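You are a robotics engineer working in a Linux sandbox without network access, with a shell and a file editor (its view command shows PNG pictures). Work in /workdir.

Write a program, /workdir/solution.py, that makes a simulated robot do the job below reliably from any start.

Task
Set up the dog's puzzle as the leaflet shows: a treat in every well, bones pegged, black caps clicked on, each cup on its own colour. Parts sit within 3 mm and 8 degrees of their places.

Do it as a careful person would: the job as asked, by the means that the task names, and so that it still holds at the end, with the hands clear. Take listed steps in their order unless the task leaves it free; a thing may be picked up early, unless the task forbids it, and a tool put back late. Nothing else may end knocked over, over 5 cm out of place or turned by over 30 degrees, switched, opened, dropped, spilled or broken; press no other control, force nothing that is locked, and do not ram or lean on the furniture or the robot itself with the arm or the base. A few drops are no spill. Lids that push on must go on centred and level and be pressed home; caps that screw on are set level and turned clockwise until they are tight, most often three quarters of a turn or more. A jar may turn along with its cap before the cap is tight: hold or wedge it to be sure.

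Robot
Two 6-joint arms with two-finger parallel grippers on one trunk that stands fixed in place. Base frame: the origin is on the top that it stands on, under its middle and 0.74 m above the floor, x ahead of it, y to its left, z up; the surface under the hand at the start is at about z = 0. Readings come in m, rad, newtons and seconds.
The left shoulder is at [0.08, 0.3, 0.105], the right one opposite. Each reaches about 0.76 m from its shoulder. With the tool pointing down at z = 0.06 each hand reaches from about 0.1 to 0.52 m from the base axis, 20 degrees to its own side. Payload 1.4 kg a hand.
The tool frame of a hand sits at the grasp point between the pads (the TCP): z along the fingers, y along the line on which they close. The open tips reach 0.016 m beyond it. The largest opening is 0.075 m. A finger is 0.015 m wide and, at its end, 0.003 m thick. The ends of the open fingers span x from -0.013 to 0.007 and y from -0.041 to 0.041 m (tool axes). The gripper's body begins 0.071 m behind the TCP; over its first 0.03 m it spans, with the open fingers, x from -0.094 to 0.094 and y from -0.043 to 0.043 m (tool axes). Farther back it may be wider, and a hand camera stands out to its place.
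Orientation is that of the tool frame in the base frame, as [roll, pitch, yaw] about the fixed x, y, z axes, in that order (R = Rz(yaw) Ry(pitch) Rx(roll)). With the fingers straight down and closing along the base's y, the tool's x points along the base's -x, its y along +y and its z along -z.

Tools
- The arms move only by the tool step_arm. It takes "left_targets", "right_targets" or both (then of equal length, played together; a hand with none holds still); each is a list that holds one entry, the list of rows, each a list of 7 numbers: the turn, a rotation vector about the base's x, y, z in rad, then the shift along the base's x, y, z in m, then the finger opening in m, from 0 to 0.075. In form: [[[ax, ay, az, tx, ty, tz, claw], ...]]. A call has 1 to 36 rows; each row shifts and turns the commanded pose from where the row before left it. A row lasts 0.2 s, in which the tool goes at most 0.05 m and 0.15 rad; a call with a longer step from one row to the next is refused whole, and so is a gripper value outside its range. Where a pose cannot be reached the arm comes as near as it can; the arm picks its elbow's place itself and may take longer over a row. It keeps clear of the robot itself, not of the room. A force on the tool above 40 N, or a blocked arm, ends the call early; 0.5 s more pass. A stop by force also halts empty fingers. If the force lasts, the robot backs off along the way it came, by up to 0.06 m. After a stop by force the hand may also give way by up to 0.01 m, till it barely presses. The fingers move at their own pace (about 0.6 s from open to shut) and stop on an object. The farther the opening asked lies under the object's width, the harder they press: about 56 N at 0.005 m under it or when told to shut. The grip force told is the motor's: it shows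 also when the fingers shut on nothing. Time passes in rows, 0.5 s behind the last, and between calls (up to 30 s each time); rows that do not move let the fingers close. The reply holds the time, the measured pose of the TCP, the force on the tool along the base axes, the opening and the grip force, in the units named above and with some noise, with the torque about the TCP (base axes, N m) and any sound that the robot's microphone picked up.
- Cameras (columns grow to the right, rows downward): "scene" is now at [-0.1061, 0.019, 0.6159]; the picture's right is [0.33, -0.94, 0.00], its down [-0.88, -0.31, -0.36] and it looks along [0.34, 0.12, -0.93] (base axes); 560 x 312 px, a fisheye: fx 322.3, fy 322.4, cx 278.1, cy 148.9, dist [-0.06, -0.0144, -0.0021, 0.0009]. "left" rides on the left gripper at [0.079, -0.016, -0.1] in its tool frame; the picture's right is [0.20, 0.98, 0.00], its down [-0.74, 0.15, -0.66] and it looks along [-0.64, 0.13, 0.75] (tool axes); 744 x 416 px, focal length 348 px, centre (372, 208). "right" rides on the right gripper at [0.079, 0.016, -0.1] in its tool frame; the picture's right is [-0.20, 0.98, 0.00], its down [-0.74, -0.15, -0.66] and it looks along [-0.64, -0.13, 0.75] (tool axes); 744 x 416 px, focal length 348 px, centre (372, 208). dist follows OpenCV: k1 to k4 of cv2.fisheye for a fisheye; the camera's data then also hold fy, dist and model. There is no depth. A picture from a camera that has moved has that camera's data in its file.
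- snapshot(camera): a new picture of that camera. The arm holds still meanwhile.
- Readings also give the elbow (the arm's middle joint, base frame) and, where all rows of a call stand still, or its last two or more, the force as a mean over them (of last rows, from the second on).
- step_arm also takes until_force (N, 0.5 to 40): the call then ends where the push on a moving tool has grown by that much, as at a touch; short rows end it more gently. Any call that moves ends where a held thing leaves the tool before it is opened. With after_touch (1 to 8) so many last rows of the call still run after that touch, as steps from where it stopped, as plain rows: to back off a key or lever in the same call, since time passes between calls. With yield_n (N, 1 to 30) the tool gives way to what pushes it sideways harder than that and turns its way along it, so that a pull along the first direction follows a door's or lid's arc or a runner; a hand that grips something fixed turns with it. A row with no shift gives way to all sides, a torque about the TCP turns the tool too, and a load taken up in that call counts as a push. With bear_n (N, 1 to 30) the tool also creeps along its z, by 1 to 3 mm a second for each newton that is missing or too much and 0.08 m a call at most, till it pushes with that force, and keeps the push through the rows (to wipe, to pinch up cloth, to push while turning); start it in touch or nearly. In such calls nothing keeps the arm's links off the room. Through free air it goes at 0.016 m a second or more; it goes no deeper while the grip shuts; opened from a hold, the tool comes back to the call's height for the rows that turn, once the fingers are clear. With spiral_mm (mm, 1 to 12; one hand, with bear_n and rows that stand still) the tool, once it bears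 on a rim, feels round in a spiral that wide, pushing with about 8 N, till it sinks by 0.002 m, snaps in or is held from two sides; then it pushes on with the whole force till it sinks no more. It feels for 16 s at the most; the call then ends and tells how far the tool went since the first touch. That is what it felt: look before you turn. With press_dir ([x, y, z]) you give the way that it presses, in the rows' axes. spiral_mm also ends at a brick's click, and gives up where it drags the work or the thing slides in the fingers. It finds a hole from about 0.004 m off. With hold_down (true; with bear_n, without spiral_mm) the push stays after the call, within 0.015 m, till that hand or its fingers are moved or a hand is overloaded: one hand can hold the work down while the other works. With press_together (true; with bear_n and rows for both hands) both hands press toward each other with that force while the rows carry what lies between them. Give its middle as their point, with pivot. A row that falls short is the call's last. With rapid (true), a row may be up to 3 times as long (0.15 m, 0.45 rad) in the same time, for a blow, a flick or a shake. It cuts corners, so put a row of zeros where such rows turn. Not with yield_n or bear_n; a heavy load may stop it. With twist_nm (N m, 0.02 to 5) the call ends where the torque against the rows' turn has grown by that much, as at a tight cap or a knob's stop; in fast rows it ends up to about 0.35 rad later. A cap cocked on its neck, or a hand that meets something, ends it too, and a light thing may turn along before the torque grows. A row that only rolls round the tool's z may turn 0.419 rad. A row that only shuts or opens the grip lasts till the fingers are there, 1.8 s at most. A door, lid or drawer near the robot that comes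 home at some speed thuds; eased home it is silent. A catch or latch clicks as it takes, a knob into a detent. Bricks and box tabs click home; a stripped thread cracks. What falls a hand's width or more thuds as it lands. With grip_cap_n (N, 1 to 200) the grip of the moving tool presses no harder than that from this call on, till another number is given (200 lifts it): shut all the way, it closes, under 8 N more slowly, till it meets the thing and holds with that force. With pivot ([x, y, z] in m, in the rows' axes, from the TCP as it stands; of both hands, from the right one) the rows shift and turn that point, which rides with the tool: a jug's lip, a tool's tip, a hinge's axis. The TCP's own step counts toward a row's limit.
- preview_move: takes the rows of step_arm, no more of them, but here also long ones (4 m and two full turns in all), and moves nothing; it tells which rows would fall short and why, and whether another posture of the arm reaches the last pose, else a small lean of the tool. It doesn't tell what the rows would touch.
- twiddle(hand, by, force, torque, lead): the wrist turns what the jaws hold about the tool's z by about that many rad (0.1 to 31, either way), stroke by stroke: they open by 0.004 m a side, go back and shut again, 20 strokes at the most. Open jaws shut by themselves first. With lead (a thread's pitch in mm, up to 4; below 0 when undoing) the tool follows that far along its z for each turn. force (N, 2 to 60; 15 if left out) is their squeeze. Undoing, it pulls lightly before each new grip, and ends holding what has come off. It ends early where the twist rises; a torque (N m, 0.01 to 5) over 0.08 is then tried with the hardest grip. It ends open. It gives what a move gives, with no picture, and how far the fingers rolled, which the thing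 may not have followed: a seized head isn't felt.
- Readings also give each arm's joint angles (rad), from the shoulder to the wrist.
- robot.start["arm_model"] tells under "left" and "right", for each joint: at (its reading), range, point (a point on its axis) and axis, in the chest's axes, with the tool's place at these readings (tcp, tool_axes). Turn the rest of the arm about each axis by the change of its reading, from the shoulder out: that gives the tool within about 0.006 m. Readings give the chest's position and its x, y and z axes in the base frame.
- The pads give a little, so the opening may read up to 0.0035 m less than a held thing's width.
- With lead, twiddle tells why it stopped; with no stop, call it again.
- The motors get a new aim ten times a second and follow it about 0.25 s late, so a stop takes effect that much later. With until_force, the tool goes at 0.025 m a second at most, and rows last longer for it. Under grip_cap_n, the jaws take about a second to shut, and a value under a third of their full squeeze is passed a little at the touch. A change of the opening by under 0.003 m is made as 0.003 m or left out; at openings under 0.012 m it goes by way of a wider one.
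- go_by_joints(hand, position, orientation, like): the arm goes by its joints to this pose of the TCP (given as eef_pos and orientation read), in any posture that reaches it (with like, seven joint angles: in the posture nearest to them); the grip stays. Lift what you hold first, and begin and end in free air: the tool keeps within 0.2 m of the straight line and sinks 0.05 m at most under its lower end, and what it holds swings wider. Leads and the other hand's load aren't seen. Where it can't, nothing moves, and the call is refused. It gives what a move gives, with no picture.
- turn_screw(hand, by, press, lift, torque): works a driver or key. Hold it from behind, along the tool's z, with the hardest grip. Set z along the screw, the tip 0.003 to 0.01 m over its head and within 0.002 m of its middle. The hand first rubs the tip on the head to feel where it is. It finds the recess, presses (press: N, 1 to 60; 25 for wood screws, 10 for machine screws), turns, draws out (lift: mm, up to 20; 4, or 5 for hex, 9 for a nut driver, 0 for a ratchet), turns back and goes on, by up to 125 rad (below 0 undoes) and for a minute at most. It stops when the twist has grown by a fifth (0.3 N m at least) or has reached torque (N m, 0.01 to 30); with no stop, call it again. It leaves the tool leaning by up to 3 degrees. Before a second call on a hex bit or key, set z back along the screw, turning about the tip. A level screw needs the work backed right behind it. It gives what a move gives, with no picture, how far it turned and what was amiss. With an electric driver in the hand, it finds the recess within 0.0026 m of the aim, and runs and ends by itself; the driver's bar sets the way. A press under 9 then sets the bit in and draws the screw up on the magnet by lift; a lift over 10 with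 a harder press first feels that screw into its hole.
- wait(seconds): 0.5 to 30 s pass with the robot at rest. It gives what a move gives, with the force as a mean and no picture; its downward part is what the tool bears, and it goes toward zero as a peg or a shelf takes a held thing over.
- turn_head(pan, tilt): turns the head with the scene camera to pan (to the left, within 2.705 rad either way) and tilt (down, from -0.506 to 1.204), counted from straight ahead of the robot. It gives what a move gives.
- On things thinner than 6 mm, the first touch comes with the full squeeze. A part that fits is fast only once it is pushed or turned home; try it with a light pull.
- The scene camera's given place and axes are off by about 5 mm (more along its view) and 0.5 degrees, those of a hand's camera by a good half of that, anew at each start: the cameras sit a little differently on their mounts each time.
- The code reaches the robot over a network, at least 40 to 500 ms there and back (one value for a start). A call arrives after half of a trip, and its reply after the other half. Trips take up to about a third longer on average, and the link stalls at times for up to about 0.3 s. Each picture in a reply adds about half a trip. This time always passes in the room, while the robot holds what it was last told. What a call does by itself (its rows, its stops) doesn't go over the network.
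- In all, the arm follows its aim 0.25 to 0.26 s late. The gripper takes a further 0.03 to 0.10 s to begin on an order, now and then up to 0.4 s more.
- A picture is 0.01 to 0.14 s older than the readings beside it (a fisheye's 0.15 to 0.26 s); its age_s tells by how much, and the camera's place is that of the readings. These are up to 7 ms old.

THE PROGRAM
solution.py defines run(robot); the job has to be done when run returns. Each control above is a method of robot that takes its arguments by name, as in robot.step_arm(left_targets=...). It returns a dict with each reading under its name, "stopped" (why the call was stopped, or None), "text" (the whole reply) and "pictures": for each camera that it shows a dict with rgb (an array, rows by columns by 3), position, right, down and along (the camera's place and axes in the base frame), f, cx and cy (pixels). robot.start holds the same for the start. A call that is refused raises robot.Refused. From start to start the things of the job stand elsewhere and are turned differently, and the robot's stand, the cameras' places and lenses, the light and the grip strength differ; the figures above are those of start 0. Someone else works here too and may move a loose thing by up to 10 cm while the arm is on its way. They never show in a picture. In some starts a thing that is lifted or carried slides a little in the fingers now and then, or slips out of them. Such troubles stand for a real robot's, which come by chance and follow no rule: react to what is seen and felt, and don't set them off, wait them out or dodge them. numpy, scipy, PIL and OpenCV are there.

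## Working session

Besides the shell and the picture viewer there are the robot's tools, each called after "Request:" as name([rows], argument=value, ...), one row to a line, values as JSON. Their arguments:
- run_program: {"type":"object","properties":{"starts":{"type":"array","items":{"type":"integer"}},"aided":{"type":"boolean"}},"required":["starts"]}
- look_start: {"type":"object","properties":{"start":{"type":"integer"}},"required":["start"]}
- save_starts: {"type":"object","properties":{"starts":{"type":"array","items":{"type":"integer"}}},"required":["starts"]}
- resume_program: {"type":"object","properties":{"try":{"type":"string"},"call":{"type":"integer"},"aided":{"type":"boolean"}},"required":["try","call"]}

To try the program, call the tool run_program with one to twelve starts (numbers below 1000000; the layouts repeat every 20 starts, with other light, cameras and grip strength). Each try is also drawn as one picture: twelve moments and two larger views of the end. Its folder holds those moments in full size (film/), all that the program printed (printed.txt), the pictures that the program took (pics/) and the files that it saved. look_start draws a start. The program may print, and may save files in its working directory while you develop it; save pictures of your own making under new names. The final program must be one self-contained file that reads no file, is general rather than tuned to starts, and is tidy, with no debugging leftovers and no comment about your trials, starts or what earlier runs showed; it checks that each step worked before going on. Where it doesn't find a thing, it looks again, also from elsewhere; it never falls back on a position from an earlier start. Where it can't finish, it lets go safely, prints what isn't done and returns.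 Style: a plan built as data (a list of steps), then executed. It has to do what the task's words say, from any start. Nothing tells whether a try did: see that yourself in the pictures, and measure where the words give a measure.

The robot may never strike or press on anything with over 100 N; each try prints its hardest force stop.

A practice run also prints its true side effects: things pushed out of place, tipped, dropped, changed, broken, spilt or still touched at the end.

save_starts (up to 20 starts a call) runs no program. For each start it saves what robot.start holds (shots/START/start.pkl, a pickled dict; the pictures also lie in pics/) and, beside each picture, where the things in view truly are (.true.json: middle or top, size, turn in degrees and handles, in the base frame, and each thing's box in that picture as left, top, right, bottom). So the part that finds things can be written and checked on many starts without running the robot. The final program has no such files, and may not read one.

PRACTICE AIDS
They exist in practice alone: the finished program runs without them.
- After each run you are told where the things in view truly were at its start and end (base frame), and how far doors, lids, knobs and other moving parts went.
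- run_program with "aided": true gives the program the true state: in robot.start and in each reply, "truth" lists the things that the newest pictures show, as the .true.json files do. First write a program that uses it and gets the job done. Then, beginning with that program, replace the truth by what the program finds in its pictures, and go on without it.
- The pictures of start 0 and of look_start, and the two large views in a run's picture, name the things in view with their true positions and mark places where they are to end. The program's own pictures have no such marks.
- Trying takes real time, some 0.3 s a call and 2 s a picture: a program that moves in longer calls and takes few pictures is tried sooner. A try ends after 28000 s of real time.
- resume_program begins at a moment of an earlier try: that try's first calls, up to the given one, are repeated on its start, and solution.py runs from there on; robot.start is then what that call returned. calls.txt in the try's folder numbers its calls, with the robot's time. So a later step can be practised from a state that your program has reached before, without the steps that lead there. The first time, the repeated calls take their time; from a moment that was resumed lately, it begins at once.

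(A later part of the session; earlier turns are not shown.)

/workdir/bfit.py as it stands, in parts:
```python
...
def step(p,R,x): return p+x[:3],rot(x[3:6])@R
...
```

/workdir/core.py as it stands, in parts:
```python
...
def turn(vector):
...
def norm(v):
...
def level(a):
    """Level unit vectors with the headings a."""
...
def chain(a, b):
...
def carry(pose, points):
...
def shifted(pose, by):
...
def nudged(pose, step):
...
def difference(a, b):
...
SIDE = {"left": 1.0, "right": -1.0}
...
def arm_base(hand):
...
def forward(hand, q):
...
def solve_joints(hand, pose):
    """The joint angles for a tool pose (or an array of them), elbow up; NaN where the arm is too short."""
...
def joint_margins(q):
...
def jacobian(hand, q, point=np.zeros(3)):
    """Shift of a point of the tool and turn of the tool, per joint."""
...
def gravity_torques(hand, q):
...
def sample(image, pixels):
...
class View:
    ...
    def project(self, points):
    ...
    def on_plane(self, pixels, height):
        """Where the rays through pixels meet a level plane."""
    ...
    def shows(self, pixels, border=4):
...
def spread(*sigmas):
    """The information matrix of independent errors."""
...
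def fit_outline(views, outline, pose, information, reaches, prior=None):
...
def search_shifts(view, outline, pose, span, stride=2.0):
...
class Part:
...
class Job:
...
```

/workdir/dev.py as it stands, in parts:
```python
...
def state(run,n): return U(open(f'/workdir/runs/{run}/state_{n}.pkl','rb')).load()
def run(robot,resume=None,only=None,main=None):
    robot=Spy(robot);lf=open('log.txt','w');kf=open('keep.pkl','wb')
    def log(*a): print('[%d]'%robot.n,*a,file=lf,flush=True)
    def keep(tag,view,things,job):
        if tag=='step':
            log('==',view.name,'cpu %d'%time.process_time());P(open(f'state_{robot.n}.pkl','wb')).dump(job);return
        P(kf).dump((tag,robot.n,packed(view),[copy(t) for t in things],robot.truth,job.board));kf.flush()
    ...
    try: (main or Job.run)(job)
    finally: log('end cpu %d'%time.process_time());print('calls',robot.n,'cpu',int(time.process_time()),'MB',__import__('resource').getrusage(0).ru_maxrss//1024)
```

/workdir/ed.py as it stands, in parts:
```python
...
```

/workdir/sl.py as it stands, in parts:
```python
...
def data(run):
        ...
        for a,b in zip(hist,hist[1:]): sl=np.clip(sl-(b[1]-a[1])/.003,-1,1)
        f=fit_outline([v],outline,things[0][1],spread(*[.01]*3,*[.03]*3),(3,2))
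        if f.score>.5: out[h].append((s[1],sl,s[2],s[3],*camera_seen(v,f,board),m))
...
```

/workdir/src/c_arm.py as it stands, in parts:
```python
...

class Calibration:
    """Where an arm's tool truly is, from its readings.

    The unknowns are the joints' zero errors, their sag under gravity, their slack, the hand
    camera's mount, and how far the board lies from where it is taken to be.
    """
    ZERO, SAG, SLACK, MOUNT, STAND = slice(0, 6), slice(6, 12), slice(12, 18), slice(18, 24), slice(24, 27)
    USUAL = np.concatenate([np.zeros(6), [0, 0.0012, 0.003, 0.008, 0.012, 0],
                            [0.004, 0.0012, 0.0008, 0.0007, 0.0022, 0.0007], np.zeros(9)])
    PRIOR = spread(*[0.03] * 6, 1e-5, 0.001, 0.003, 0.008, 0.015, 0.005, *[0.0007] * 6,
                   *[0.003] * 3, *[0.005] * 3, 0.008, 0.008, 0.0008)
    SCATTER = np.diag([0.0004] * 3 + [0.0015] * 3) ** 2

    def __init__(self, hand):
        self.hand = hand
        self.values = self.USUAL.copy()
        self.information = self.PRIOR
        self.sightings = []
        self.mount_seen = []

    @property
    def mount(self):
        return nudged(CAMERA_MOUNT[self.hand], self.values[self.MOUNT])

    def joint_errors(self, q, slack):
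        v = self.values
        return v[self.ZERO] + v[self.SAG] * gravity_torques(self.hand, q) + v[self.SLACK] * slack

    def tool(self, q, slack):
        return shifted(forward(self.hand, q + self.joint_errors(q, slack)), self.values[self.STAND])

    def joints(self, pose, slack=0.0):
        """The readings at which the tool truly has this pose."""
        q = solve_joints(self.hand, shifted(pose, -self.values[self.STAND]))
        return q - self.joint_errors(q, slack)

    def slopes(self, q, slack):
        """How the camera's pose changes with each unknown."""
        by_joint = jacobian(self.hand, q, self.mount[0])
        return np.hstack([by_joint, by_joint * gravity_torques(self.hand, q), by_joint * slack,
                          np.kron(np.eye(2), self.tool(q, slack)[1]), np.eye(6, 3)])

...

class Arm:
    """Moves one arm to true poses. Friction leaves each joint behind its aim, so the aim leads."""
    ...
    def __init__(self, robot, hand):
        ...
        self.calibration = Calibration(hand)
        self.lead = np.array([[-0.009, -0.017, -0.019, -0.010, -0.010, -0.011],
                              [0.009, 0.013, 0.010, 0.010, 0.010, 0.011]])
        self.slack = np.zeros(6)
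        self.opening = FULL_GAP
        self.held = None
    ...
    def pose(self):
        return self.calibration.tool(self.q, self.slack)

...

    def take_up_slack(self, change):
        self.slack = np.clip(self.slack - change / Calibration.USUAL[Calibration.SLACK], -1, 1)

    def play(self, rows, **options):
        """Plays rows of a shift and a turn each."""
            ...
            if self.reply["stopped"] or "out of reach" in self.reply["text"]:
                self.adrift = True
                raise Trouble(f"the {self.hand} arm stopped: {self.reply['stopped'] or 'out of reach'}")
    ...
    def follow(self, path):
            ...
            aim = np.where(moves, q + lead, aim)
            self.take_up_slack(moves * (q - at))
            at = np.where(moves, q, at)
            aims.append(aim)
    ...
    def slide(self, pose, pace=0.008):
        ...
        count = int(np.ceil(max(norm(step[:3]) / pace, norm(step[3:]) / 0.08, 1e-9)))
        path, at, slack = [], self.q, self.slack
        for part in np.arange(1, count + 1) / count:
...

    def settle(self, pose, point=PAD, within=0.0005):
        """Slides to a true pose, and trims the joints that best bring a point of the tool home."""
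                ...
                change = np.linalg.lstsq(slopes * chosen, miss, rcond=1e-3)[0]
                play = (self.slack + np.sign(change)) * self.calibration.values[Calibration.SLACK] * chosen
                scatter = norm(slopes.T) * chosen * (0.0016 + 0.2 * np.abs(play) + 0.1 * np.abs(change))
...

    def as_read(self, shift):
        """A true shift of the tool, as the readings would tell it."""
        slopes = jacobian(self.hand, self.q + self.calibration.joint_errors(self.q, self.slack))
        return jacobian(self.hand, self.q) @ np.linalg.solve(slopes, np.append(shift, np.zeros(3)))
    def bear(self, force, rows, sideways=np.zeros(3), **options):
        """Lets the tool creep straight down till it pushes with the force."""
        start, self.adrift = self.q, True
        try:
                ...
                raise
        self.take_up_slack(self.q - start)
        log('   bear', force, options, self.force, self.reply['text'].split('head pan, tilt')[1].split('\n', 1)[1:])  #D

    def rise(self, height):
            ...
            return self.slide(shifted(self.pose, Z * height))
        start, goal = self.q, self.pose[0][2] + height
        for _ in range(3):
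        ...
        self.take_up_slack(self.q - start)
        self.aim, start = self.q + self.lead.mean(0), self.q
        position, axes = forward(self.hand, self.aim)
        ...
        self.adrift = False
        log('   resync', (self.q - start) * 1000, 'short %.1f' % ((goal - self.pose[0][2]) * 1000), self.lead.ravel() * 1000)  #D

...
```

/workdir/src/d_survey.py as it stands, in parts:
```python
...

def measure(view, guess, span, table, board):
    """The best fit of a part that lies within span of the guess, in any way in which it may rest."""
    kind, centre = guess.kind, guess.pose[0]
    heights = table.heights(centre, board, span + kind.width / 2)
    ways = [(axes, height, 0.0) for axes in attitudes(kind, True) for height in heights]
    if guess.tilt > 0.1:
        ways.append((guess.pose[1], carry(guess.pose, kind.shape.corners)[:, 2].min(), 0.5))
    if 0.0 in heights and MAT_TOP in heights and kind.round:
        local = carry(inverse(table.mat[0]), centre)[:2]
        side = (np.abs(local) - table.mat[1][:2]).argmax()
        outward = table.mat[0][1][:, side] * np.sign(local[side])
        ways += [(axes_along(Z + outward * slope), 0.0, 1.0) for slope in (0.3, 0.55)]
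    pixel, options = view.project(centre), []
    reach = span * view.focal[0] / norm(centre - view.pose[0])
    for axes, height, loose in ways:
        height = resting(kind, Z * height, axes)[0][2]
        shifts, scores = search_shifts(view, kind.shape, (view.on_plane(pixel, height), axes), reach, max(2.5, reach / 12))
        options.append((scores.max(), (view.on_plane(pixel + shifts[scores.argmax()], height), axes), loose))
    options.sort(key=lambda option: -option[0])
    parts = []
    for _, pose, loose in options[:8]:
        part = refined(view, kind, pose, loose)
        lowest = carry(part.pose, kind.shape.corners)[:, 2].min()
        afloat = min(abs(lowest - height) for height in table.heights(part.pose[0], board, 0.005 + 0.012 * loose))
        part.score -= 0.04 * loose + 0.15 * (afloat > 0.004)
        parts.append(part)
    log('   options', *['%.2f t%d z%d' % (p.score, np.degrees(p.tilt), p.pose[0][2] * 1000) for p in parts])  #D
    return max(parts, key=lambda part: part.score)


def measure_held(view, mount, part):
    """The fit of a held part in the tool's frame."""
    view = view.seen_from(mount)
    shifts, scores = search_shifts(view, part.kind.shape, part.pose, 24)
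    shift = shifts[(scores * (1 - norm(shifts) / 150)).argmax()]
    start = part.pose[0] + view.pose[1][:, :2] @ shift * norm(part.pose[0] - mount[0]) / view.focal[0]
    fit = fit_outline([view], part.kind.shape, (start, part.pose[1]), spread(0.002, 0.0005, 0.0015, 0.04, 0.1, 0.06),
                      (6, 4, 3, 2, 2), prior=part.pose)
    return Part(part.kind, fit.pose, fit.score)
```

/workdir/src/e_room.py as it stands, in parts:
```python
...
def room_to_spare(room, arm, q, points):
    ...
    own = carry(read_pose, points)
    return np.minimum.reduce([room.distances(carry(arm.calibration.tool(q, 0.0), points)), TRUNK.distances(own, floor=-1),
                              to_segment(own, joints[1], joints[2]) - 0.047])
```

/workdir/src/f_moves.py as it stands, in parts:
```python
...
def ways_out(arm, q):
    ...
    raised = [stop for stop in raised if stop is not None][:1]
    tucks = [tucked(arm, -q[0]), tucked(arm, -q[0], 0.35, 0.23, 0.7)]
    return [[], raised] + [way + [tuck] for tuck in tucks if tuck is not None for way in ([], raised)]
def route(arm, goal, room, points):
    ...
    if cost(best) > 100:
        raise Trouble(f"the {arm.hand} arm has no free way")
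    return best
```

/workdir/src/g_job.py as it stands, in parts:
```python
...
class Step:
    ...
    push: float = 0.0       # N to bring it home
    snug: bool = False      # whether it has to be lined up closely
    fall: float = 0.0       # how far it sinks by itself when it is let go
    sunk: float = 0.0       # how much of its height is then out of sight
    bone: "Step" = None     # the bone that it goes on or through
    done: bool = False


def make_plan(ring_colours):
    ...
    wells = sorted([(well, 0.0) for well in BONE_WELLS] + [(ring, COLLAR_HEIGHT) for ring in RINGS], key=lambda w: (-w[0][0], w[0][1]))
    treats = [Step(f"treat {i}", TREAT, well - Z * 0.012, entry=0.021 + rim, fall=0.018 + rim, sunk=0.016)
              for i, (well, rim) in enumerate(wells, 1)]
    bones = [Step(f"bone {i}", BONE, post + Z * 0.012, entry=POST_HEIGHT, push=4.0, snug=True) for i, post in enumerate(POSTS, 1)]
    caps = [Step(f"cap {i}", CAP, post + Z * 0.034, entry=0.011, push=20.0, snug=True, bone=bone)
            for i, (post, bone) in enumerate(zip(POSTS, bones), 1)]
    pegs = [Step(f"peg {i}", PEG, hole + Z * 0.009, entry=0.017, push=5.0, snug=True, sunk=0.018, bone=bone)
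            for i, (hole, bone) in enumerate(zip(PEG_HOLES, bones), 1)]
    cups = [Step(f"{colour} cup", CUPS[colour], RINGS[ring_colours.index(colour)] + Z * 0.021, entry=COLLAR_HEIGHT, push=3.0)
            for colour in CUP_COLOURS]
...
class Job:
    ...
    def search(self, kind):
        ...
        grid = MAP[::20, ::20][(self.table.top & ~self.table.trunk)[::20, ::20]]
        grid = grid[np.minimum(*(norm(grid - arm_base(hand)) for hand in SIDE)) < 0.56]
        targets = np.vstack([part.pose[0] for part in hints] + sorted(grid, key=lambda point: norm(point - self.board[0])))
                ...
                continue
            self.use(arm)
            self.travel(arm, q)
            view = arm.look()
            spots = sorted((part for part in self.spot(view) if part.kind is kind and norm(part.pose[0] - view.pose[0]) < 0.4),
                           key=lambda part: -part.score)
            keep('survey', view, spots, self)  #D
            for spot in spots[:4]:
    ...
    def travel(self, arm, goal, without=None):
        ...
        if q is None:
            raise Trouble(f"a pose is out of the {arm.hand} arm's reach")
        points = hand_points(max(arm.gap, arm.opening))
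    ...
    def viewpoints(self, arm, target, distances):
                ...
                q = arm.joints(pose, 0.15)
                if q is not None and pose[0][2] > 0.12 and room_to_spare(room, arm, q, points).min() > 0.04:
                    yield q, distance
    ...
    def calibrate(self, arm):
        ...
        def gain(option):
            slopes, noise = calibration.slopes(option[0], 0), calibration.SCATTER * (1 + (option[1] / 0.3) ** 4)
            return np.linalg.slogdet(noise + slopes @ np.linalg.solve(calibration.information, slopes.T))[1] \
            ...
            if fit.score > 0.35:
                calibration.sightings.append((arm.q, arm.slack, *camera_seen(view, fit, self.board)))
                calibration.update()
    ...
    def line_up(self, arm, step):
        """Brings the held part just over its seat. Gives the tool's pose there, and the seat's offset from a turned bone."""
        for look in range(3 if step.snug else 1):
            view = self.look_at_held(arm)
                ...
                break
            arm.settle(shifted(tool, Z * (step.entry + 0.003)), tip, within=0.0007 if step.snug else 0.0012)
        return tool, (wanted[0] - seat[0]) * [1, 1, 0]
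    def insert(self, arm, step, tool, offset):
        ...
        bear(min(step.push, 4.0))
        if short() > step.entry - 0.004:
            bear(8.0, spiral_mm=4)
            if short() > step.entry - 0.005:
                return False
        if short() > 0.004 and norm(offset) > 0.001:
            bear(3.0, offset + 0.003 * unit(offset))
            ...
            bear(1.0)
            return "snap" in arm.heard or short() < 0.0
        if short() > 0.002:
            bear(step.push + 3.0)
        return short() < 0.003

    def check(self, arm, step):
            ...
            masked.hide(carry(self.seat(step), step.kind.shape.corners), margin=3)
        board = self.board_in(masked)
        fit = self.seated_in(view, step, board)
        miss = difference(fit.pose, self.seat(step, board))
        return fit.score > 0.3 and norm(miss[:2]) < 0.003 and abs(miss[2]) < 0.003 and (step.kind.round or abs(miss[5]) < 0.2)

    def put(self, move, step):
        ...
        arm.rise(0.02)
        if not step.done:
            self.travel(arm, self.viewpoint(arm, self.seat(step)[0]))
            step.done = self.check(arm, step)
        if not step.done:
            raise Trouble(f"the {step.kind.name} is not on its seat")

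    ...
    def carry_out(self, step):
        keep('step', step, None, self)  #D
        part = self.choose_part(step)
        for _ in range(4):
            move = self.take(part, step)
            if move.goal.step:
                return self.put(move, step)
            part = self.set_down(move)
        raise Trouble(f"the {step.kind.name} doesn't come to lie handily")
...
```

```bash
cd /workdir && python3 - <<'E'
from ed import *
sub('/workdir/sl.py',"        f=fit_outline(","        st=state(run,max(i for i in N if i<=n));v=st.without_parts(v)\n        f=fit_outline(")
sub('/workdir/sl.py',"    S={h:","    N=[int(f.split('_')[-1][:-4]) for f in glob.glob(f'runs/{run}/state_*')]\n    S={h:")
E
rm -f /tmp/sl.pkl; python3 sl.py 016_start{0,2,3,4}
```

```text
016_start0 right 23 none chi 1.57 rms [0.33 0.35 0.21] coef [0. 0. 0. 0. 0. 0.]
016_start0 right 23 dir chi 1.54 rms [0.34 0.35 0.19] coef [ 0.08 -0.22 -0.34 -0.23 -0.08  0.14]
016_start0 right 23 aim chi 1.47 rms [0.33 0.34 0.2 ] coef [-1.89  0.05 -0.89 -1.02 -1.81  0.8 ]
016_start0 right 23 tanh chi 1.45 rms [0.33 0.36 0.2 ] coef [-1.18  0.13 -0.35 -0.33 -1.32 -0.04]
016_start0 right 23 tau chi 1.32 rms [0.3  0.33 0.22] coef [ 0.57 -0.12  0.32 -0.02  1.11 -1.53]
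016_start2 right 21 none chi 3.24 rms [0.37 0.41 0.5 ] coef [0. 0. 0. 0. 0. 0.]
016_start2 right 21 dir chi 2.79 rms [0.37 0.38 0.46] coef [ 0.33  0.82 -0.07  0.21  0.72 -0.46]
016_start2 right 21 aim chi 3.04 rms [0.35 0.41 0.5 ] coef [-1.5   0.12 -0.09  1.41  2.29  0.97]
016_start2 right 21 tanh chi 3.02 rms [0.36 0.39 0.5 ] coef [-0.86  0.13  0.31  0.81  1.54  0.66]
016_start2 right 21 tau chi 2.82 rms [0.36 0.41 0.43] coef [-0.38 -1.23  0.7  -0.2   0.04 -1.5 ]
016_start3 left 12 none chi 14.50 rms [0.89 0.87 1.03] coef [0. 0. 0. 0. 0. 0.]
016_start3 left 12 dir chi 13.55 rms [0.94 0.8  0.98] coef [-0.19  1.14  0.85  1.37  1.83  0.75]
016_start3 left 12 aim chi 14.05 rms [0.91 0.93 1.05] coef [ 2.09  2.86  0.11 -0.99 -0.48 -1.04]
016_start3 left 12 tanh chi 13.97 rms [0.85 0.87 1.02] coef [-0.39  2.94 -0.29 -0.5  -0.67  0.38]
016_start3 left 12 tau chi 11.98 rms [0.85 0.78 0.95] coef [ 0.65  0.05 -1.67  0.96  2.   -8.29]
016_start3 right 15 none chi 1.83 rms [0.59 0.54 0.4 ] coef [0. 0. 0. 0. 0. 0.]
016_start3 right 15 dir chi 1.66 rms [0.6  0.56 0.43] coef [-0.13 -0.28 -0.28 -0.22 -0.68  0.72]
016_start3 right 15 aim chi 1.58 rms [0.57 0.54 0.32] coef [ 1.15 -1.43  1.43  0.76  1.07 -1.98]
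016_start3 right 15 tanh chi 1.60 rms [0.56 0.55 0.36] coef [ 0.4  -0.21  1.1   0.35 -0.09 -1.59]
016_start3 right 15 tau chi 1.61 rms [0.53 0.51 0.39] coef [-0.7  -0.4   0.09 -0.05 -0.31  0.05]
016_start4 left 19 none chi 3.55 rms [0.29 0.37 0.3 ] coef [0. 0. 0. 0. 0. 0.]
016_start4 left 19 dir chi 3.34 rms [0.26 0.35 0.29] coef [-0.35 -0.26 -0.68 -0.52  0.09 -0.46]
016_start4 left 19 aim chi 2.59 rms [0.22 0.33 0.22] coef [-3.09 -0.67 -1.31 -1.22 -1.92  2.71]
016_start4 left 19 tanh chi 2.68 rms [0.21 0.34 0.24] coef [-1.2  -0.34 -0.73 -0.55 -0.82  1.39]
016_start4 left 19 tau chi 3.29 rms [0.24 0.36 0.26] coef [-0.64 -0.01  1.   -0.69 -0.41 -0.93]
```

```bash
cd /workdir && cat > /tmp/e4.py <<'E'
import sys,re;sys.path.insert(0,'/workdir')
from ed import *
between('c_arm.py','class Calibration:','class Arm:','''class Calibration:
    """Where an arm's tool truly is, from its readings.

    The unknowns are the joints' zero errors, their sag under gravity, the hand camera's mount,
    and how far the board lies from where it is taken to be.
    """
    ZERO, SAG, MOUNT, STAND = slice(0, 6), slice(6, 12), slice(12, 18), slice(18, 21)
    USUAL = np.concatenate([np.zeros(6), [0, 0.0012, 0.003, 0.008, 0.012, 0], np.zeros(9)])
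    PRIOR = spread(*[0.03] * 6, 1e-5, 0.001, 0.003, 0.008, 0.015, 0.005, *[0.003] * 3, *[0.005] * 3, 0.008, 0.008, 0.0008)
    SCATTER = np.diag([0.0004] * 3 + [0.0015] * 3) ** 2

    def __init__(self, hand):
        self.hand = hand
        self.values = self.USUAL.copy()
        self.information = self.PRIOR
        self.sightings = []
        self.mount_seen = []

    @property
    def mount(self):
        return nudged(CAMERA_MOUNT[self.hand], self.values[self.MOUNT])

    def joint_errors(self, q):
        return self.values[self.ZERO] + self.values[self.SAG] * gravity_torques(self.hand, q)

    def tool(self, q):
        return shifted(forward(self.hand, q + self.joint_errors(q)), self.values[self.STAND])

    def joints(self, pose):
        """The readings at which the tool truly has this pose."""
        q = solve_joints(self.hand, shifted(pose, -self.values[self.STAND]))
        return q - self.joint_errors(q - self.values[self.ZERO])

    def slopes(self, q):
        """How the camera's pose changes with each unknown."""
        by_joint = jacobian(self.hand, q, self.mount[0])
        return np.hstack([by_joint, by_joint * gravity_torques(self.hand, q), np.kron(np.eye(2), self.tool(q)[1]), np.eye(6, 3)])

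    def update(self):
        for _ in range(3):
            lhs, rhs = self.PRIOR.copy(), self.PRIOR @ (self.USUAL - self.values)
            for mount, doubt in self.mount_seen:
                weight = np.linalg.inv(doubt)
                lhs[self.MOUNT, self.MOUNT] += weight
                rhs[self.MOUNT] += weight @ difference(mount, self.mount)
            for q, camera, doubt in self.sightings:
                miss = difference(camera, chain(self.tool(q), self.mount))
                rows, weight = self.slopes(q), np.linalg.inv(doubt + self.SCATTER)
                weight /= (1 + miss @ weight @ miss / 40) ** (len(self.sightings) > 5)
                lhs += rows.T @ weight @ rows
                rhs += rows.T @ weight @ miss
            self.values = self.values + np.linalg.solve(lhs, rhs)
            self.information = lhs


''')
sub('c_arm.py','        self.slack = np.zeros(6)\n','')
sub('c_arm.py','self.calibration.tool(self.q, self.slack)','self.calibration.tool(self.q)')
between('c_arm.py','    def take_up_slack','    def play','')
sub('c_arm.py','            self.take_up_slack(moves * (q - at))\n','')
between('c_arm.py','''        path, at, slack = [], self.q''','    def settle','''        path = [self.calibration.joints(nudged(start, step * part)) for part in np.arange(1, count + 1) / count]
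        if joint_margins(np.array(path)).min() < 0.02:
            raise Trouble(f"a pose is out of the {self.hand} arm's reach")
        self.follow(path)

''')
between('c_arm.py','''                play = (self.slack''','    def as_read','''                scatter = norm(slopes.T) * chosen * (0.0016 + 0.1 * np.abs(change))
                options.append((norm(np.append(miss - slopes @ change, scatter)), change))
            left, change = min(options, key=lambda option: option[0])
            if norm(miss) < within or left > 0.9 * norm(miss):
                return
            self.follow([self.q + change])

''')
sub('c_arm.py','joint_errors(self.q, self.slack)','joint_errors(self.q)')
sub('c_arm.py','start, self.adrift = self.q, True','self.adrift = True')
sub('c_arm.py','        self.take_up_slack(self.q - start)\n','',3)
sub('c_arm.py','start, goal = self.q, self.pose[0][2] + height','goal = self.pose[0][2] + height')
sub('c_arm.py','self.aim, start = self.q + self.lead.mean(0), self.q','self.aim = self.q + self.lead.mean(0)')
sub('c_arm.py',"log('   resync', (self.q - start) * 1000, ","log('   resync', ")
sub('c_arm.py','''[[-0.009, -0.017, -0.019, -0.010, -0.010, -0.011],
                              [0.009, 0.013, 0.010, 0.010, 0.010, 0.011]]''','''[[-0.009, -0.022, -0.019, -0.014, -0.012, -0.011],
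                              [0.009, 0.017, 0.013, 0.012, 0.013, 0.011]]''')
sub('e_room.py','tool(q, 0.0)','tool(q)')
sub('f_moves.py','tool(q, 0.0)','tool(q)')
sub('g_job.py','slopes(option[0], 0)','slopes(option[0])')
sub('g_job.py','(arm.q, arm.slack, *camera','(arm.q, *camera')
E
cat > t3.py <<'E'
from dev import *
job=state('016_start3',387)
for arm in job.arms:
    room=job.room();pts=hand_points(max(arm.gap,arm.opening))
    print(arm.hand,arm.q,arm.pose[0],room_to_spare(room,arm,arm.q,pts).min()*1000)
E
python3 t3.py; grep -A3 "== purple" runs/016_start3/log.txt | tail -8 | cut -c1-100; python3 - <<'E'
import sys;sys.path.insert(0,'/workdir')
from dev import *
from harness import load
L=load('016_start3');job=state('016_start3',387)
for n in (148,384,596):
  r=[l[2] for l in L[:n+1] if 'left_eef_pos' in l[2]][-1]
  for arm in job.arms:
    arm.read(r);room=job.room();pts=hand_points(.075);goal=tucked(arm,2.35,.3,.21)
    print(n,arm.hand,arm.q.round(2),arm.pose[0]*1000,room_to_spare(room,arm,arm.q,pts).min()*1000,[len(w) for w in ways_out(arm,arm.q)])
    if abs(arm.q-goal).max()>.1:
      for w in ways_out(arm,arm.q)[1:]:
        S=[arm.q]+w+[goal];print('   ',[int(min(room_to_spare(room,arm,q,pts).min() for q in np.linspace(a,b,20))*1000) for a,b in zip(S,S[1:])])
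E
KIND=cap python3 kv.py 016_start3,016_start2,016_start0 inspect,held,after
```

```text
left [-2.3 -0.   1.5  1.4  1.6  0.1] [-0.2  0.5  0.2] 94.02049178607697
right [-2.3  0.   1.5  1.3  1.6  0. ] [-0.2 -0.5  0.2] 100.78142150496384
[459]  board again 0.65 [ 0.3 -0.3  0.1] [ 0.  -0.   0.1]
[461]    options 0.16 t95 z29 0.29 t95 z59 0.29 t91 z60 0.15 t95 z30 0.28 t95 z59 0.29 t2 z60 0.16 t
[461]   search 0.12 0.29 [ 257.8 -142.7   59.9]
--
[524] == purple cup cpu 299
[532]  board again 0.66 [ 0.3 -0.3  0.1] [0.  0.  0.1]
[534]    options 0.15 t95 z29 0.28 t95 z59 0.14 t95 z29 0.30 t85 z60 0.26 t95 z59 0.30 t2 z59 0.16 t
[534]   search 0.14 0.30 [ 257.8 -143.7   60.4]
148 left [ 0.7 -0.2  2.   1.2  1.6  0.1] [213.9 161.1 133. ] 52.1237501661342 [0, 1, 1, 2, 1, 2]
    [52, 60]
    [52, 89]
    [52, 60, 89]
    [52, 94]
    [52, 60, 94]
148 right [-2.3  0.   1.5  1.3  1.6  0. ] [-150.5 -512.2  209.2] 99.41437105974464 [0, 1, 1, 2, 1, 2]
384 left [-2.3 -0.   1.5  1.4  1.6  0.1] [-151.8  510.9  208.8] 94.20929217704494 [0, 1, 1, 2, 1, 2]
384 right [0.2 0.3 1.5 0.9 1.6 0.1] [ 454.6 -207.7  121.4] 65.89231405474334 [0, 1, 1, 2, 1, 2]
    [65, 87]
    [65, 93]
    [65, 87, 93]
    [65, 99]
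    [65, 87, 99]
596 left [-2.3  0.   1.5  1.4  1.6  0.1] [-150.1  514.9  207.3] 93.3134312398467 [0, 1, 1, 2, 1, 2]
596 right [ 2.5 -0.5  2.2  1.1  1.9  0.8] [ -70.  -170.6  120.1] 44.22771847280721 [0, 1, 1, 2, 1, 2]
    [44, 19]
    [41, -25]
    [44, 39, -25]
    [33, -25]
    [44, 31, -25]
```

View /workdir/v/b.png

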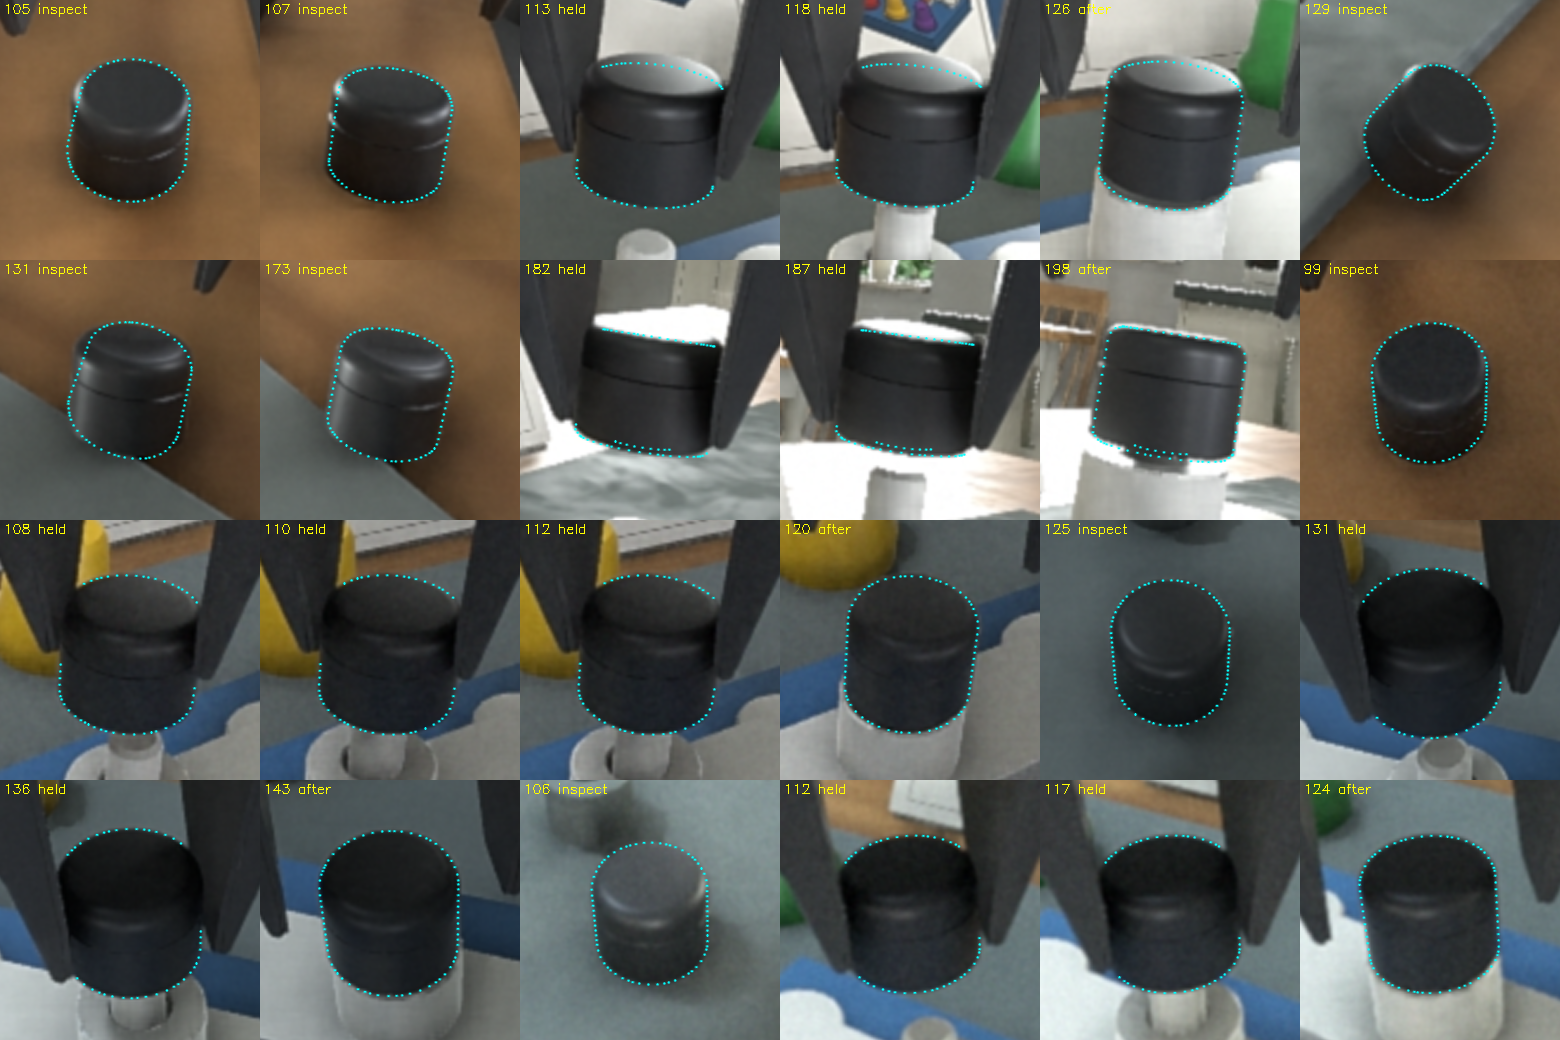

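```bash
cd /workdir && python3 /tmp/e4.py && cat > /tmp/e5.py <<'E'
import sys,re;sys.path.insert(0,'/workdir')
from ed import *
between('d_survey.py','def measure(','def measure_held','''def measure(view, guess, span, table, board):
    """The best fit of a part that lies within span of the guess, in any way in which it may rest."""
    kind, centre = guess.kind, guess.pose[0]
    pixel, reach = view.project(centre), span * view.focal[0] / norm(centre - view.pose[0])

    def placed(axes, ground):
        height = resting(kind, Z * ground, axes)[0][2]
        shifts, scores = search_shifts(view, kind.shape, (view.on_plane(pixel, height), axes), reach, max(2.5, reach / 12))
        return scores.max(), (view.on_plane(pixel + shifts[scores.argmax()], height), axes)

    def fitted(pose, loose):
        part = refined(view, kind, pose, loose)
        lowest = carry(part.pose, kind.shape.corners)[:, 2].min()
        afloat = min(abs(lowest - height) for height in table.heights(part.pose[0], board, 0.005 + kind.width * loose))
        part.score -= 0.08 * loose + 0.15 * (afloat > 0.004)
        return part

    def best_of(ways, count, loose):
        options = sorted((placed(axes, ground) for axes, ground in ways), key=lambda option: -option[0])
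        return [fitted(pose, loose) for _, pose in options[:count]]

    grounds = table.heights(centre, board, span + kind.width / 2)
    parts = best_of(product(attitudes(kind, True), grounds), 7, 0.0)
    if guess.doubt < 0.004:
        parts += best_of([(guess.pose[1], carry(guess.pose, kind.shape.corners)[:, 2].min())], 1, float(guess.tilt > 0.1))
    if len(grounds) > 1 or grounds[0] == BOARD_TOP:
        base = np.eye(3) if kind.round else max(parts, key=lambda part: part.score).pose[1]
        leaning = [turn(level(a) * lean) @ base for a in np.arange(8) * np.pi / 4 for lean in ((0.25, 0.5) if kind.round else (0.12, 0.25))]
        parts += best_of(product(leaning, grounds[-1:]), 4, 1.0)
    log('   options', *['%.2f t%d z%d' % (p.score, np.degrees(p.tilt), p.pose[0][2] * 1000) for p in parts])  #D
    return max(parts, key=lambda part: part.score)


def well_is_filled(view, seat, rim):
    """Whether a well shows the warm colour of a treat's top, which may lie in deep shade."""
    points = carry(seat, np.vstack([r * level(np.arange(16) * np.pi / 8) for r in (0.002, 0.004, 0.006, 0.008)]) + Z * TREAT.half)
    rays = view.pose[0] - points
    mouth = points + rays * (rim - points[:, 2:]) / rays[:, 2:]
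    pixels = view.project(points[norm((mouth - seat[0])[:, :2]) < WELL_RADIUS - 0.002])
    pixels = pixels[view.shows(pixels)]
    if len(pixels) < 8:
        return False
    red, _, blue = sample(view.rgb, pixels).T + 6
    log('   well', len(pixels), np.percentile(red / blue, [10, 25, 50, 90]).round(2).tolist(), int(red.mean()))  #D
    return np.percentile(red / blue, 25) > 1.15


''')
sub('g_job.py','''        board = self.board_in(masked)
''','''        board = self.board_in(masked)
        if step.kind is TREAT:
            keep('after', view, [Part(TREAT, self.seat(step, board))], self)  #D
            return well_is_filled(view, self.seat(step, board), board[0][2] + step.seat[2] + step.entry - TREAT.half)
''')
sub('g_job.py',', fall=0.018 + rim, sunk=0.016)',', fall=0.018 + rim)')
sub('g_job.py','''entry=COLLAR_HEIGHT, push=3.0)''','''entry=COLLAR_HEIGHT, push=3.0)''')
sub('g_job.py',', push=4.0, snug=True',', push=4.0');sub('g_job.py',', push=20.0, snug=True',', push=20.0');sub('g_job.py',', push=5.0, snug=True',', push=4.0')
sub('g_job.py','    snug: bool = False      # whether it has to be lined up closely\n','')
sub('g_job.py','range(3 if step.snug else 1)','range(3 if step.push else 1)');sub('g_job.py','0.0007 if step.snug else','0.0007 if step.push else')
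sub('g_job.py','hole + Z * 0.009, entry=0.017','hole + Z * 0.008, entry=0.018')
sub('g_job.py','''            bear(8.0, spiral_mm=4)
            if short() > step.entry - 0.005:
                return False
''','''            if step.kind in CUPS.values():
                return False
            bear(8.0, spiral_mm=4)
            if short() > step.entry - 0.005:
                return False
''')
sub('g_job.py','''        if short() > step.entry - 0.004:
''','''        if short() > max(step.entry - 0.004, 0.0045):
''')
sub('g_job.py','''        if short() > 0.002:
            bear(step.push + 3.0)
        return short() < 0.003
''','''        if short() > 0.0035:
            bear(step.push + 3.0)
        return short() < 0.0035 and norm((arm.pose[0] - tool[0] - offset)[:2]) < 0.006
''')
sub('g_job.py','''        if not step.done:
            self.travel(arm, self.viewpoint(arm, self.seat(step)[0]))
            step.done = self.check(arm, step)
        if not step.done:
            raise''','''        if not step.done:
            raise''')
sub('g_job.py','''        keep('step', step, None, self)  #D
''','''        keep('step', step, None, self)  #D
        if self.move and self.move.goal.step is step and step.kind is not CAP or step.snapped:
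            self.travel(self.move.arm, self.viewpoint(self.move.arm, self.seat(step)[0]))
            step.done = self.check(self.move.arm, step)
            if step.done:
                return
''')
sub('g_job.py','    done: bool = False\n','    snapped: bool = False\n    done: bool = False\n')
sub('g_job.py','''            return "snap" in arm.heard or short() < 0.0
''','''            step.snapped = "snap" in arm.heard or short() < -0.001
            return step.snapped
''')
sub('g_job.py','''            self.use(arm)
            self.travel(arm, q)
            view''','''            self.use(arm)
            try:
                self.travel(arm, q)
            except NoWay:
                continue
            view''')
sub('g_job.py',"grid = grid[np.minimum(*(norm(grid - arm_base(hand)) for hand in SIDE)) < 0.56]","grid = grid[(np.minimum(*(norm(grid - arm_base(hand)) for hand in SIDE)) < 0.56) & (grid[:, 0] > 0)]")
sub('g_job.py',"if q is not None and pose[0][2] > 0.12 and","if q is not None and q[0] < 1.9 and pose[0][2] > 0.12 and")
sub('c_arm.py','class Calibration:','''class NoWay(Trouble):
    """An arm can't get somewhere; it hasn't moved."""


class Calibration:''')
sub('f_moves.py','raise Trouble(f"the {arm.hand} arm has no free way")','raise NoWay(f"the {arm.hand} arm has no free way")')
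sub('g_job.py','''raise Trouble(f"a pose is out of the {arm.hand} arm's reach")''','''raise NoWay(f"a pose is out of the {arm.hand} arm's reach")''')
sub('f_moves.py','tucks = [tucked(arm, -q[0]), tucked(arm, -q[0], 0.35, 0.23, 0.7)]','bearing = max(-q[0], -1.4)\n    tucks = [tucked(arm, bearing), tucked(arm, bearing, 0.35, 0.23, 0.7)]')
sub('/workdir/dev.py',"        if tag=='step':\n","        if time.time()-T0>LIMIT: print('dev time limit');raise SystemExit\n        if tag=='step':\n")
sub('/workdir/dev.py',"def run(robot,resume=None,only=None,main=None):\n","def run(robot,resume=None,only=None,main=None,LIMIT=2700):\n    T0=time.time()\n")
sub('/workdir/dev.py',"    finally:","    except SystemExit: pass\n    finally:")
E
python3 /tmp/e5.py && ./build.sh && cat > rm.py <<'E'
"""re-measure kept inspections"""
from dev import *
import glob,core
for run in sys.argv[1:]:
    job=state(run,9);prev=None
    for tag,n,v,things,truth,board in kept(run):
        if tag=='inspect':
            p=things[0];t0=time.time();g=Part(p.kind,(p.pose[0],np.eye(3)),1,.008);f=measure(unpacked(v),g,.018,job.table,board)
            T=[t for t in truth if kind_of(t) is p.kind];t=min(T,key=lambda t:norm(f.pose[0]-t['centre'])) if T else None
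            if abs(f.score-p.score)>.06 or abs(f.tilt-p.tilt)>.1: print(run[-2:],n,p.kind.name,'old %.2f t%d new %.2f t%d'%(p.score,np.degrees(p.tilt),f.score,np.degrees(f.tilt)),'true',t and t['tilt'],'%.1fs'%(time.time()-t0))
        if tag=='after' and things[0].kind is TREAT:
            core.log=lambda *a:print(run[-2:],n,*a);well_is_filled(unpacked(v),things[0].pose,board[0][2]+COLLAR_HEIGHT);core.log=lambda *a:0
E
python3 rm.py 016_start{0,2,3,4}
```

```text
t0 38    well 50 [1.74, 1.77, 1.83, 2.04] 48
t0 199 purple cup old 0.63 t14 new 0.57 t14 true 21 0.7s
t2 37    well 41 [1.71, 1.73, 1.76, 1.84] 44
t3 38    well 52 [1.96, 1.98, 2.01, 2.11] 48
t3 41    well 37 [1.92, 1.98, 2.02, 2.11] 67
t3 131 cap old 0.36 t90 new 0.44 t28 true None 0.4s
t3 173 cap old 0.54 t28 new 0.48 t28 true None 0.4s
t3 320 purple cup old 0.23 t0 new 0.22 t17 true 14 0.6s
t4 37    well 54 [1.97, 2.02, 2.06, 2.14] 54
t4 40    well 52 [1.89, 1.91, 1.95, 2.03] 68
t4 59    well 54 [1.92, 1.95, 2.06, 2.15] 111
t4 62    well 52 [1.93, 1.98, 2.04, 2.12] 125
t4 139    well 54 [1.92, 2.02, 2.07, 2.13] 218
t4 142    well 53 [1.88, 1.96, 2.03, 2.12] 151
```

```bash
cd /workdir && cat > ck.py <<'E'
from dev import *
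import glob
np.set_printoptions(precision=1)
for run in sys.argv[1:]:
    N=[int(f.split('_')[-1][:-4]) for f in glob.glob(f'runs/{run}/state_*')];B=None
    for tag,n,v,things,truth,board in kept(run):
        if tag=='board': B=things[0][1]
        if tag=='after' and things[0].kind in (*CUPS.values(),CAP,PEG):
            job=state(run,max(i for i in N if i<=n));kind=things[0].kind;step=[s for s in job.plan if s.kind is kind and not s.done][0];view=unpacked(v);seat=job.seat(step,B);out=[]
            for sunk,prior,reach in((step.sunk,spread(.0015,.0015,.001,.01,.01,.1),(8,5,3,2,2)),(step.sunk or .005*(kind is not CAP),spread(.003,.003,.002,.06,.06,.1),(14,10,7,5,3,2,2))):
                def outline(eye):
                    s=kind.shape(eye);return s[s[:,2]>kind.shape.low[2]+sunk-1e-4]
                f=fit_outline([view],outline,seat,prior,reach);d=difference(f.pose,seat);out+=['%.2f'%f.score,d[:3]*1000,'t%d'%np.degrees(norm(d[3:5])),'|']
            print(run[-2:],n,kind.name,*out)
E
python3 ck.py 016_start{0,2,3}
```

```text
t0 124 cap 0.88 [-1.8 -1.8  1.1] t0 | 0.92 [-2.  -2.   1.2] t2 |
t0 150 cap 0.68 [-1.  -0.4  0.6] t0 | 0.70 [-1.3 -0.5  0.9] t0 |
t0 172 peg 0.48 [-0.3  0.2 -1.3] t0 | 0.58 [ 0.4  0.4 -1.7] t3 |
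t0 192 peg 0.43 [ 0.4  0.  -1.3] t0 | 0.55 [ 1.9 -0.  -3. ] t3 |
t0 215 purple cup 0.35 [-0.3  0.4  1.5] t0 | 0.43 [-0.7  0.9  1.7] t2 |
t0 235 yellow cup 0.52 [-0.6  0.   1.5] t0 | 0.76 [-1.5 -0.7  2. ] t4 |
t0 254 red cup 0.47 [0.2 0.1 1.4] t0 | 0.65 [-0.4  0.6  2.3] t3 |
t0 274 green cup 0.44 [0.2 0.4 0.9] t0 | 0.59 [-0.3  0.7  1.8] t2 |
t2 120 cap 0.78 [-1.5  1.2  0.6] t0 | 0.80 [-1.9  1.5  1.1] t1 |
t2 143 cap 0.84 [-1.7 -0.6  1.2] t0 | 0.86 [-2.  -0.8  1.5] t0 |
t2 160 peg 0.32 [-0.1  0.3 -1.5] t0 | 0.38 [ 0.9  0.2 -2.4] t2 |
t2 185 peg 0.39 [ 0.6  0.2 -1.8] t0 | 0.50 [ 2.2  0.5 -3.4] t0 |
t2 203 purple cup 0.50 [0.2 0.8 1.3] t0 | 0.69 [-0.2  1.2  1.9] t4 |
t2 226 yellow cup 0.47 [ 0.1 -0.2  1.2] t0 | 0.66 [-0.4 -0.5  1.9] t3 |
t2 244 red cup 0.47 [0.4 0.4 1.1] t0 | 0.61 [0.2 0.5 1.5] t2 |
t2 261 green cup 0.39 [0.5 0.5 0.5] t0 | 0.51 [0.3 0.4 1. ] t2 |
t3 126 cap 0.58 [-1.3  0.4 -0.8] t0 | 0.59 [-1.4  0.5 -0.7] t1 |
t3 198 cap 0.67 [ 1.5 -1.7  0.4] t0 | 0.70 [ 1.9 -2.3  0.4] t1 |
t3 229 peg 0.65 [-0.1  0.7 -1.1] t0 | 0.73 [ 0.7  0.7 -1.9] t3 |
t3 250 peg 0.67 [ 0.2  0.4 -1.8] t0 | 0.76 [ 1.4  0.4 -3. ] t2 |
t3 273 purple cup 0.24 [ 2.2 -0.8  0.8] t0 | 0.37 [ 2.7 -2.   0.9] t2 |
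t3 276 purple cup 0.25 [ 0.1  3.8 -0.4] t0 | 0.39 [ 2.9 -1.5  3.1] t2 |
```

```bash
cd /workdir && cat > t4.py <<'E'
from kv import *
import core
job=state('016_start3',9);ims=[];core.log=print
for k in kept('016_start3'):
    tag,n,v,things,truth,board=k
    if tag in('inspect','after') and n in(273,276,282,320):
        g=Part(things[0].kind,(np.array([.258,-.138,.06]),np.eye(3)),1,.008);f=measure(unpacked(v),g,.018,job.table,board);print(n,f.score,f.pose[0]*1000,f.pose[1][:,2]*100)
        ims.append(tile((tag,n,v,[f],truth,board),380))
sheet(ims,4)
E
python3 t4.py
```

```text
   options 0.38 t1 z63 0.26 t0 z30 0.21 t97 z29 0.17 t95 z29 0.16 t96 z59 0.22 t94 z59 0.25 t96 z29 0.19 t29 z42 0.19 t16 z40 0.20 t7 z39 0.13 t9 z38
273 0.37599539242214813 [ 260.73 -141.91   63.3 ] [ 1.99 -0.22 99.98]
   options 0.43 t1 z64 0.37 t0 z31 0.23 t97 z29 0.37 t98 z29 0.26 t96 z59 0.26 t95 z29 0.27 t96 z58 0.13 t30 z45 0.17 t2 z36 0.18 t3 z36 0.31 t11 z35
276 0.4278625708959403 [ 262.18 -140.39   64.74] [ 3.31  1.05 99.94]
   options 0.20 t177 z60 0.10 t96 z29 0.03 t96 z28 0.22 t94 z59 0.10 t177 z30 0.04 t95 z28 0.10 t93 z29 0.11 t26 z50 0.16 t13 z58 0.22 t17 z37 0.06 t26 z42
282 0.22381231253393255 [ 257.17 -143.99   59.44] [-84.86 -52.19  -8.64]
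   options 0.21 t177 z60 0.09 t98 z28 0.07 t98 z28 0.08 t96 z28 0.16 t95 z59 0.23 t1 z60 -0.02 t95 z29 0.08 t16 z44 0.10 t16 z34 0.20 t15 z37 0.04 t16 z43
320 0.22928046820701894 [ 262.2  -141.2    60.25] [ 1.46 -1.28 99.98]
```

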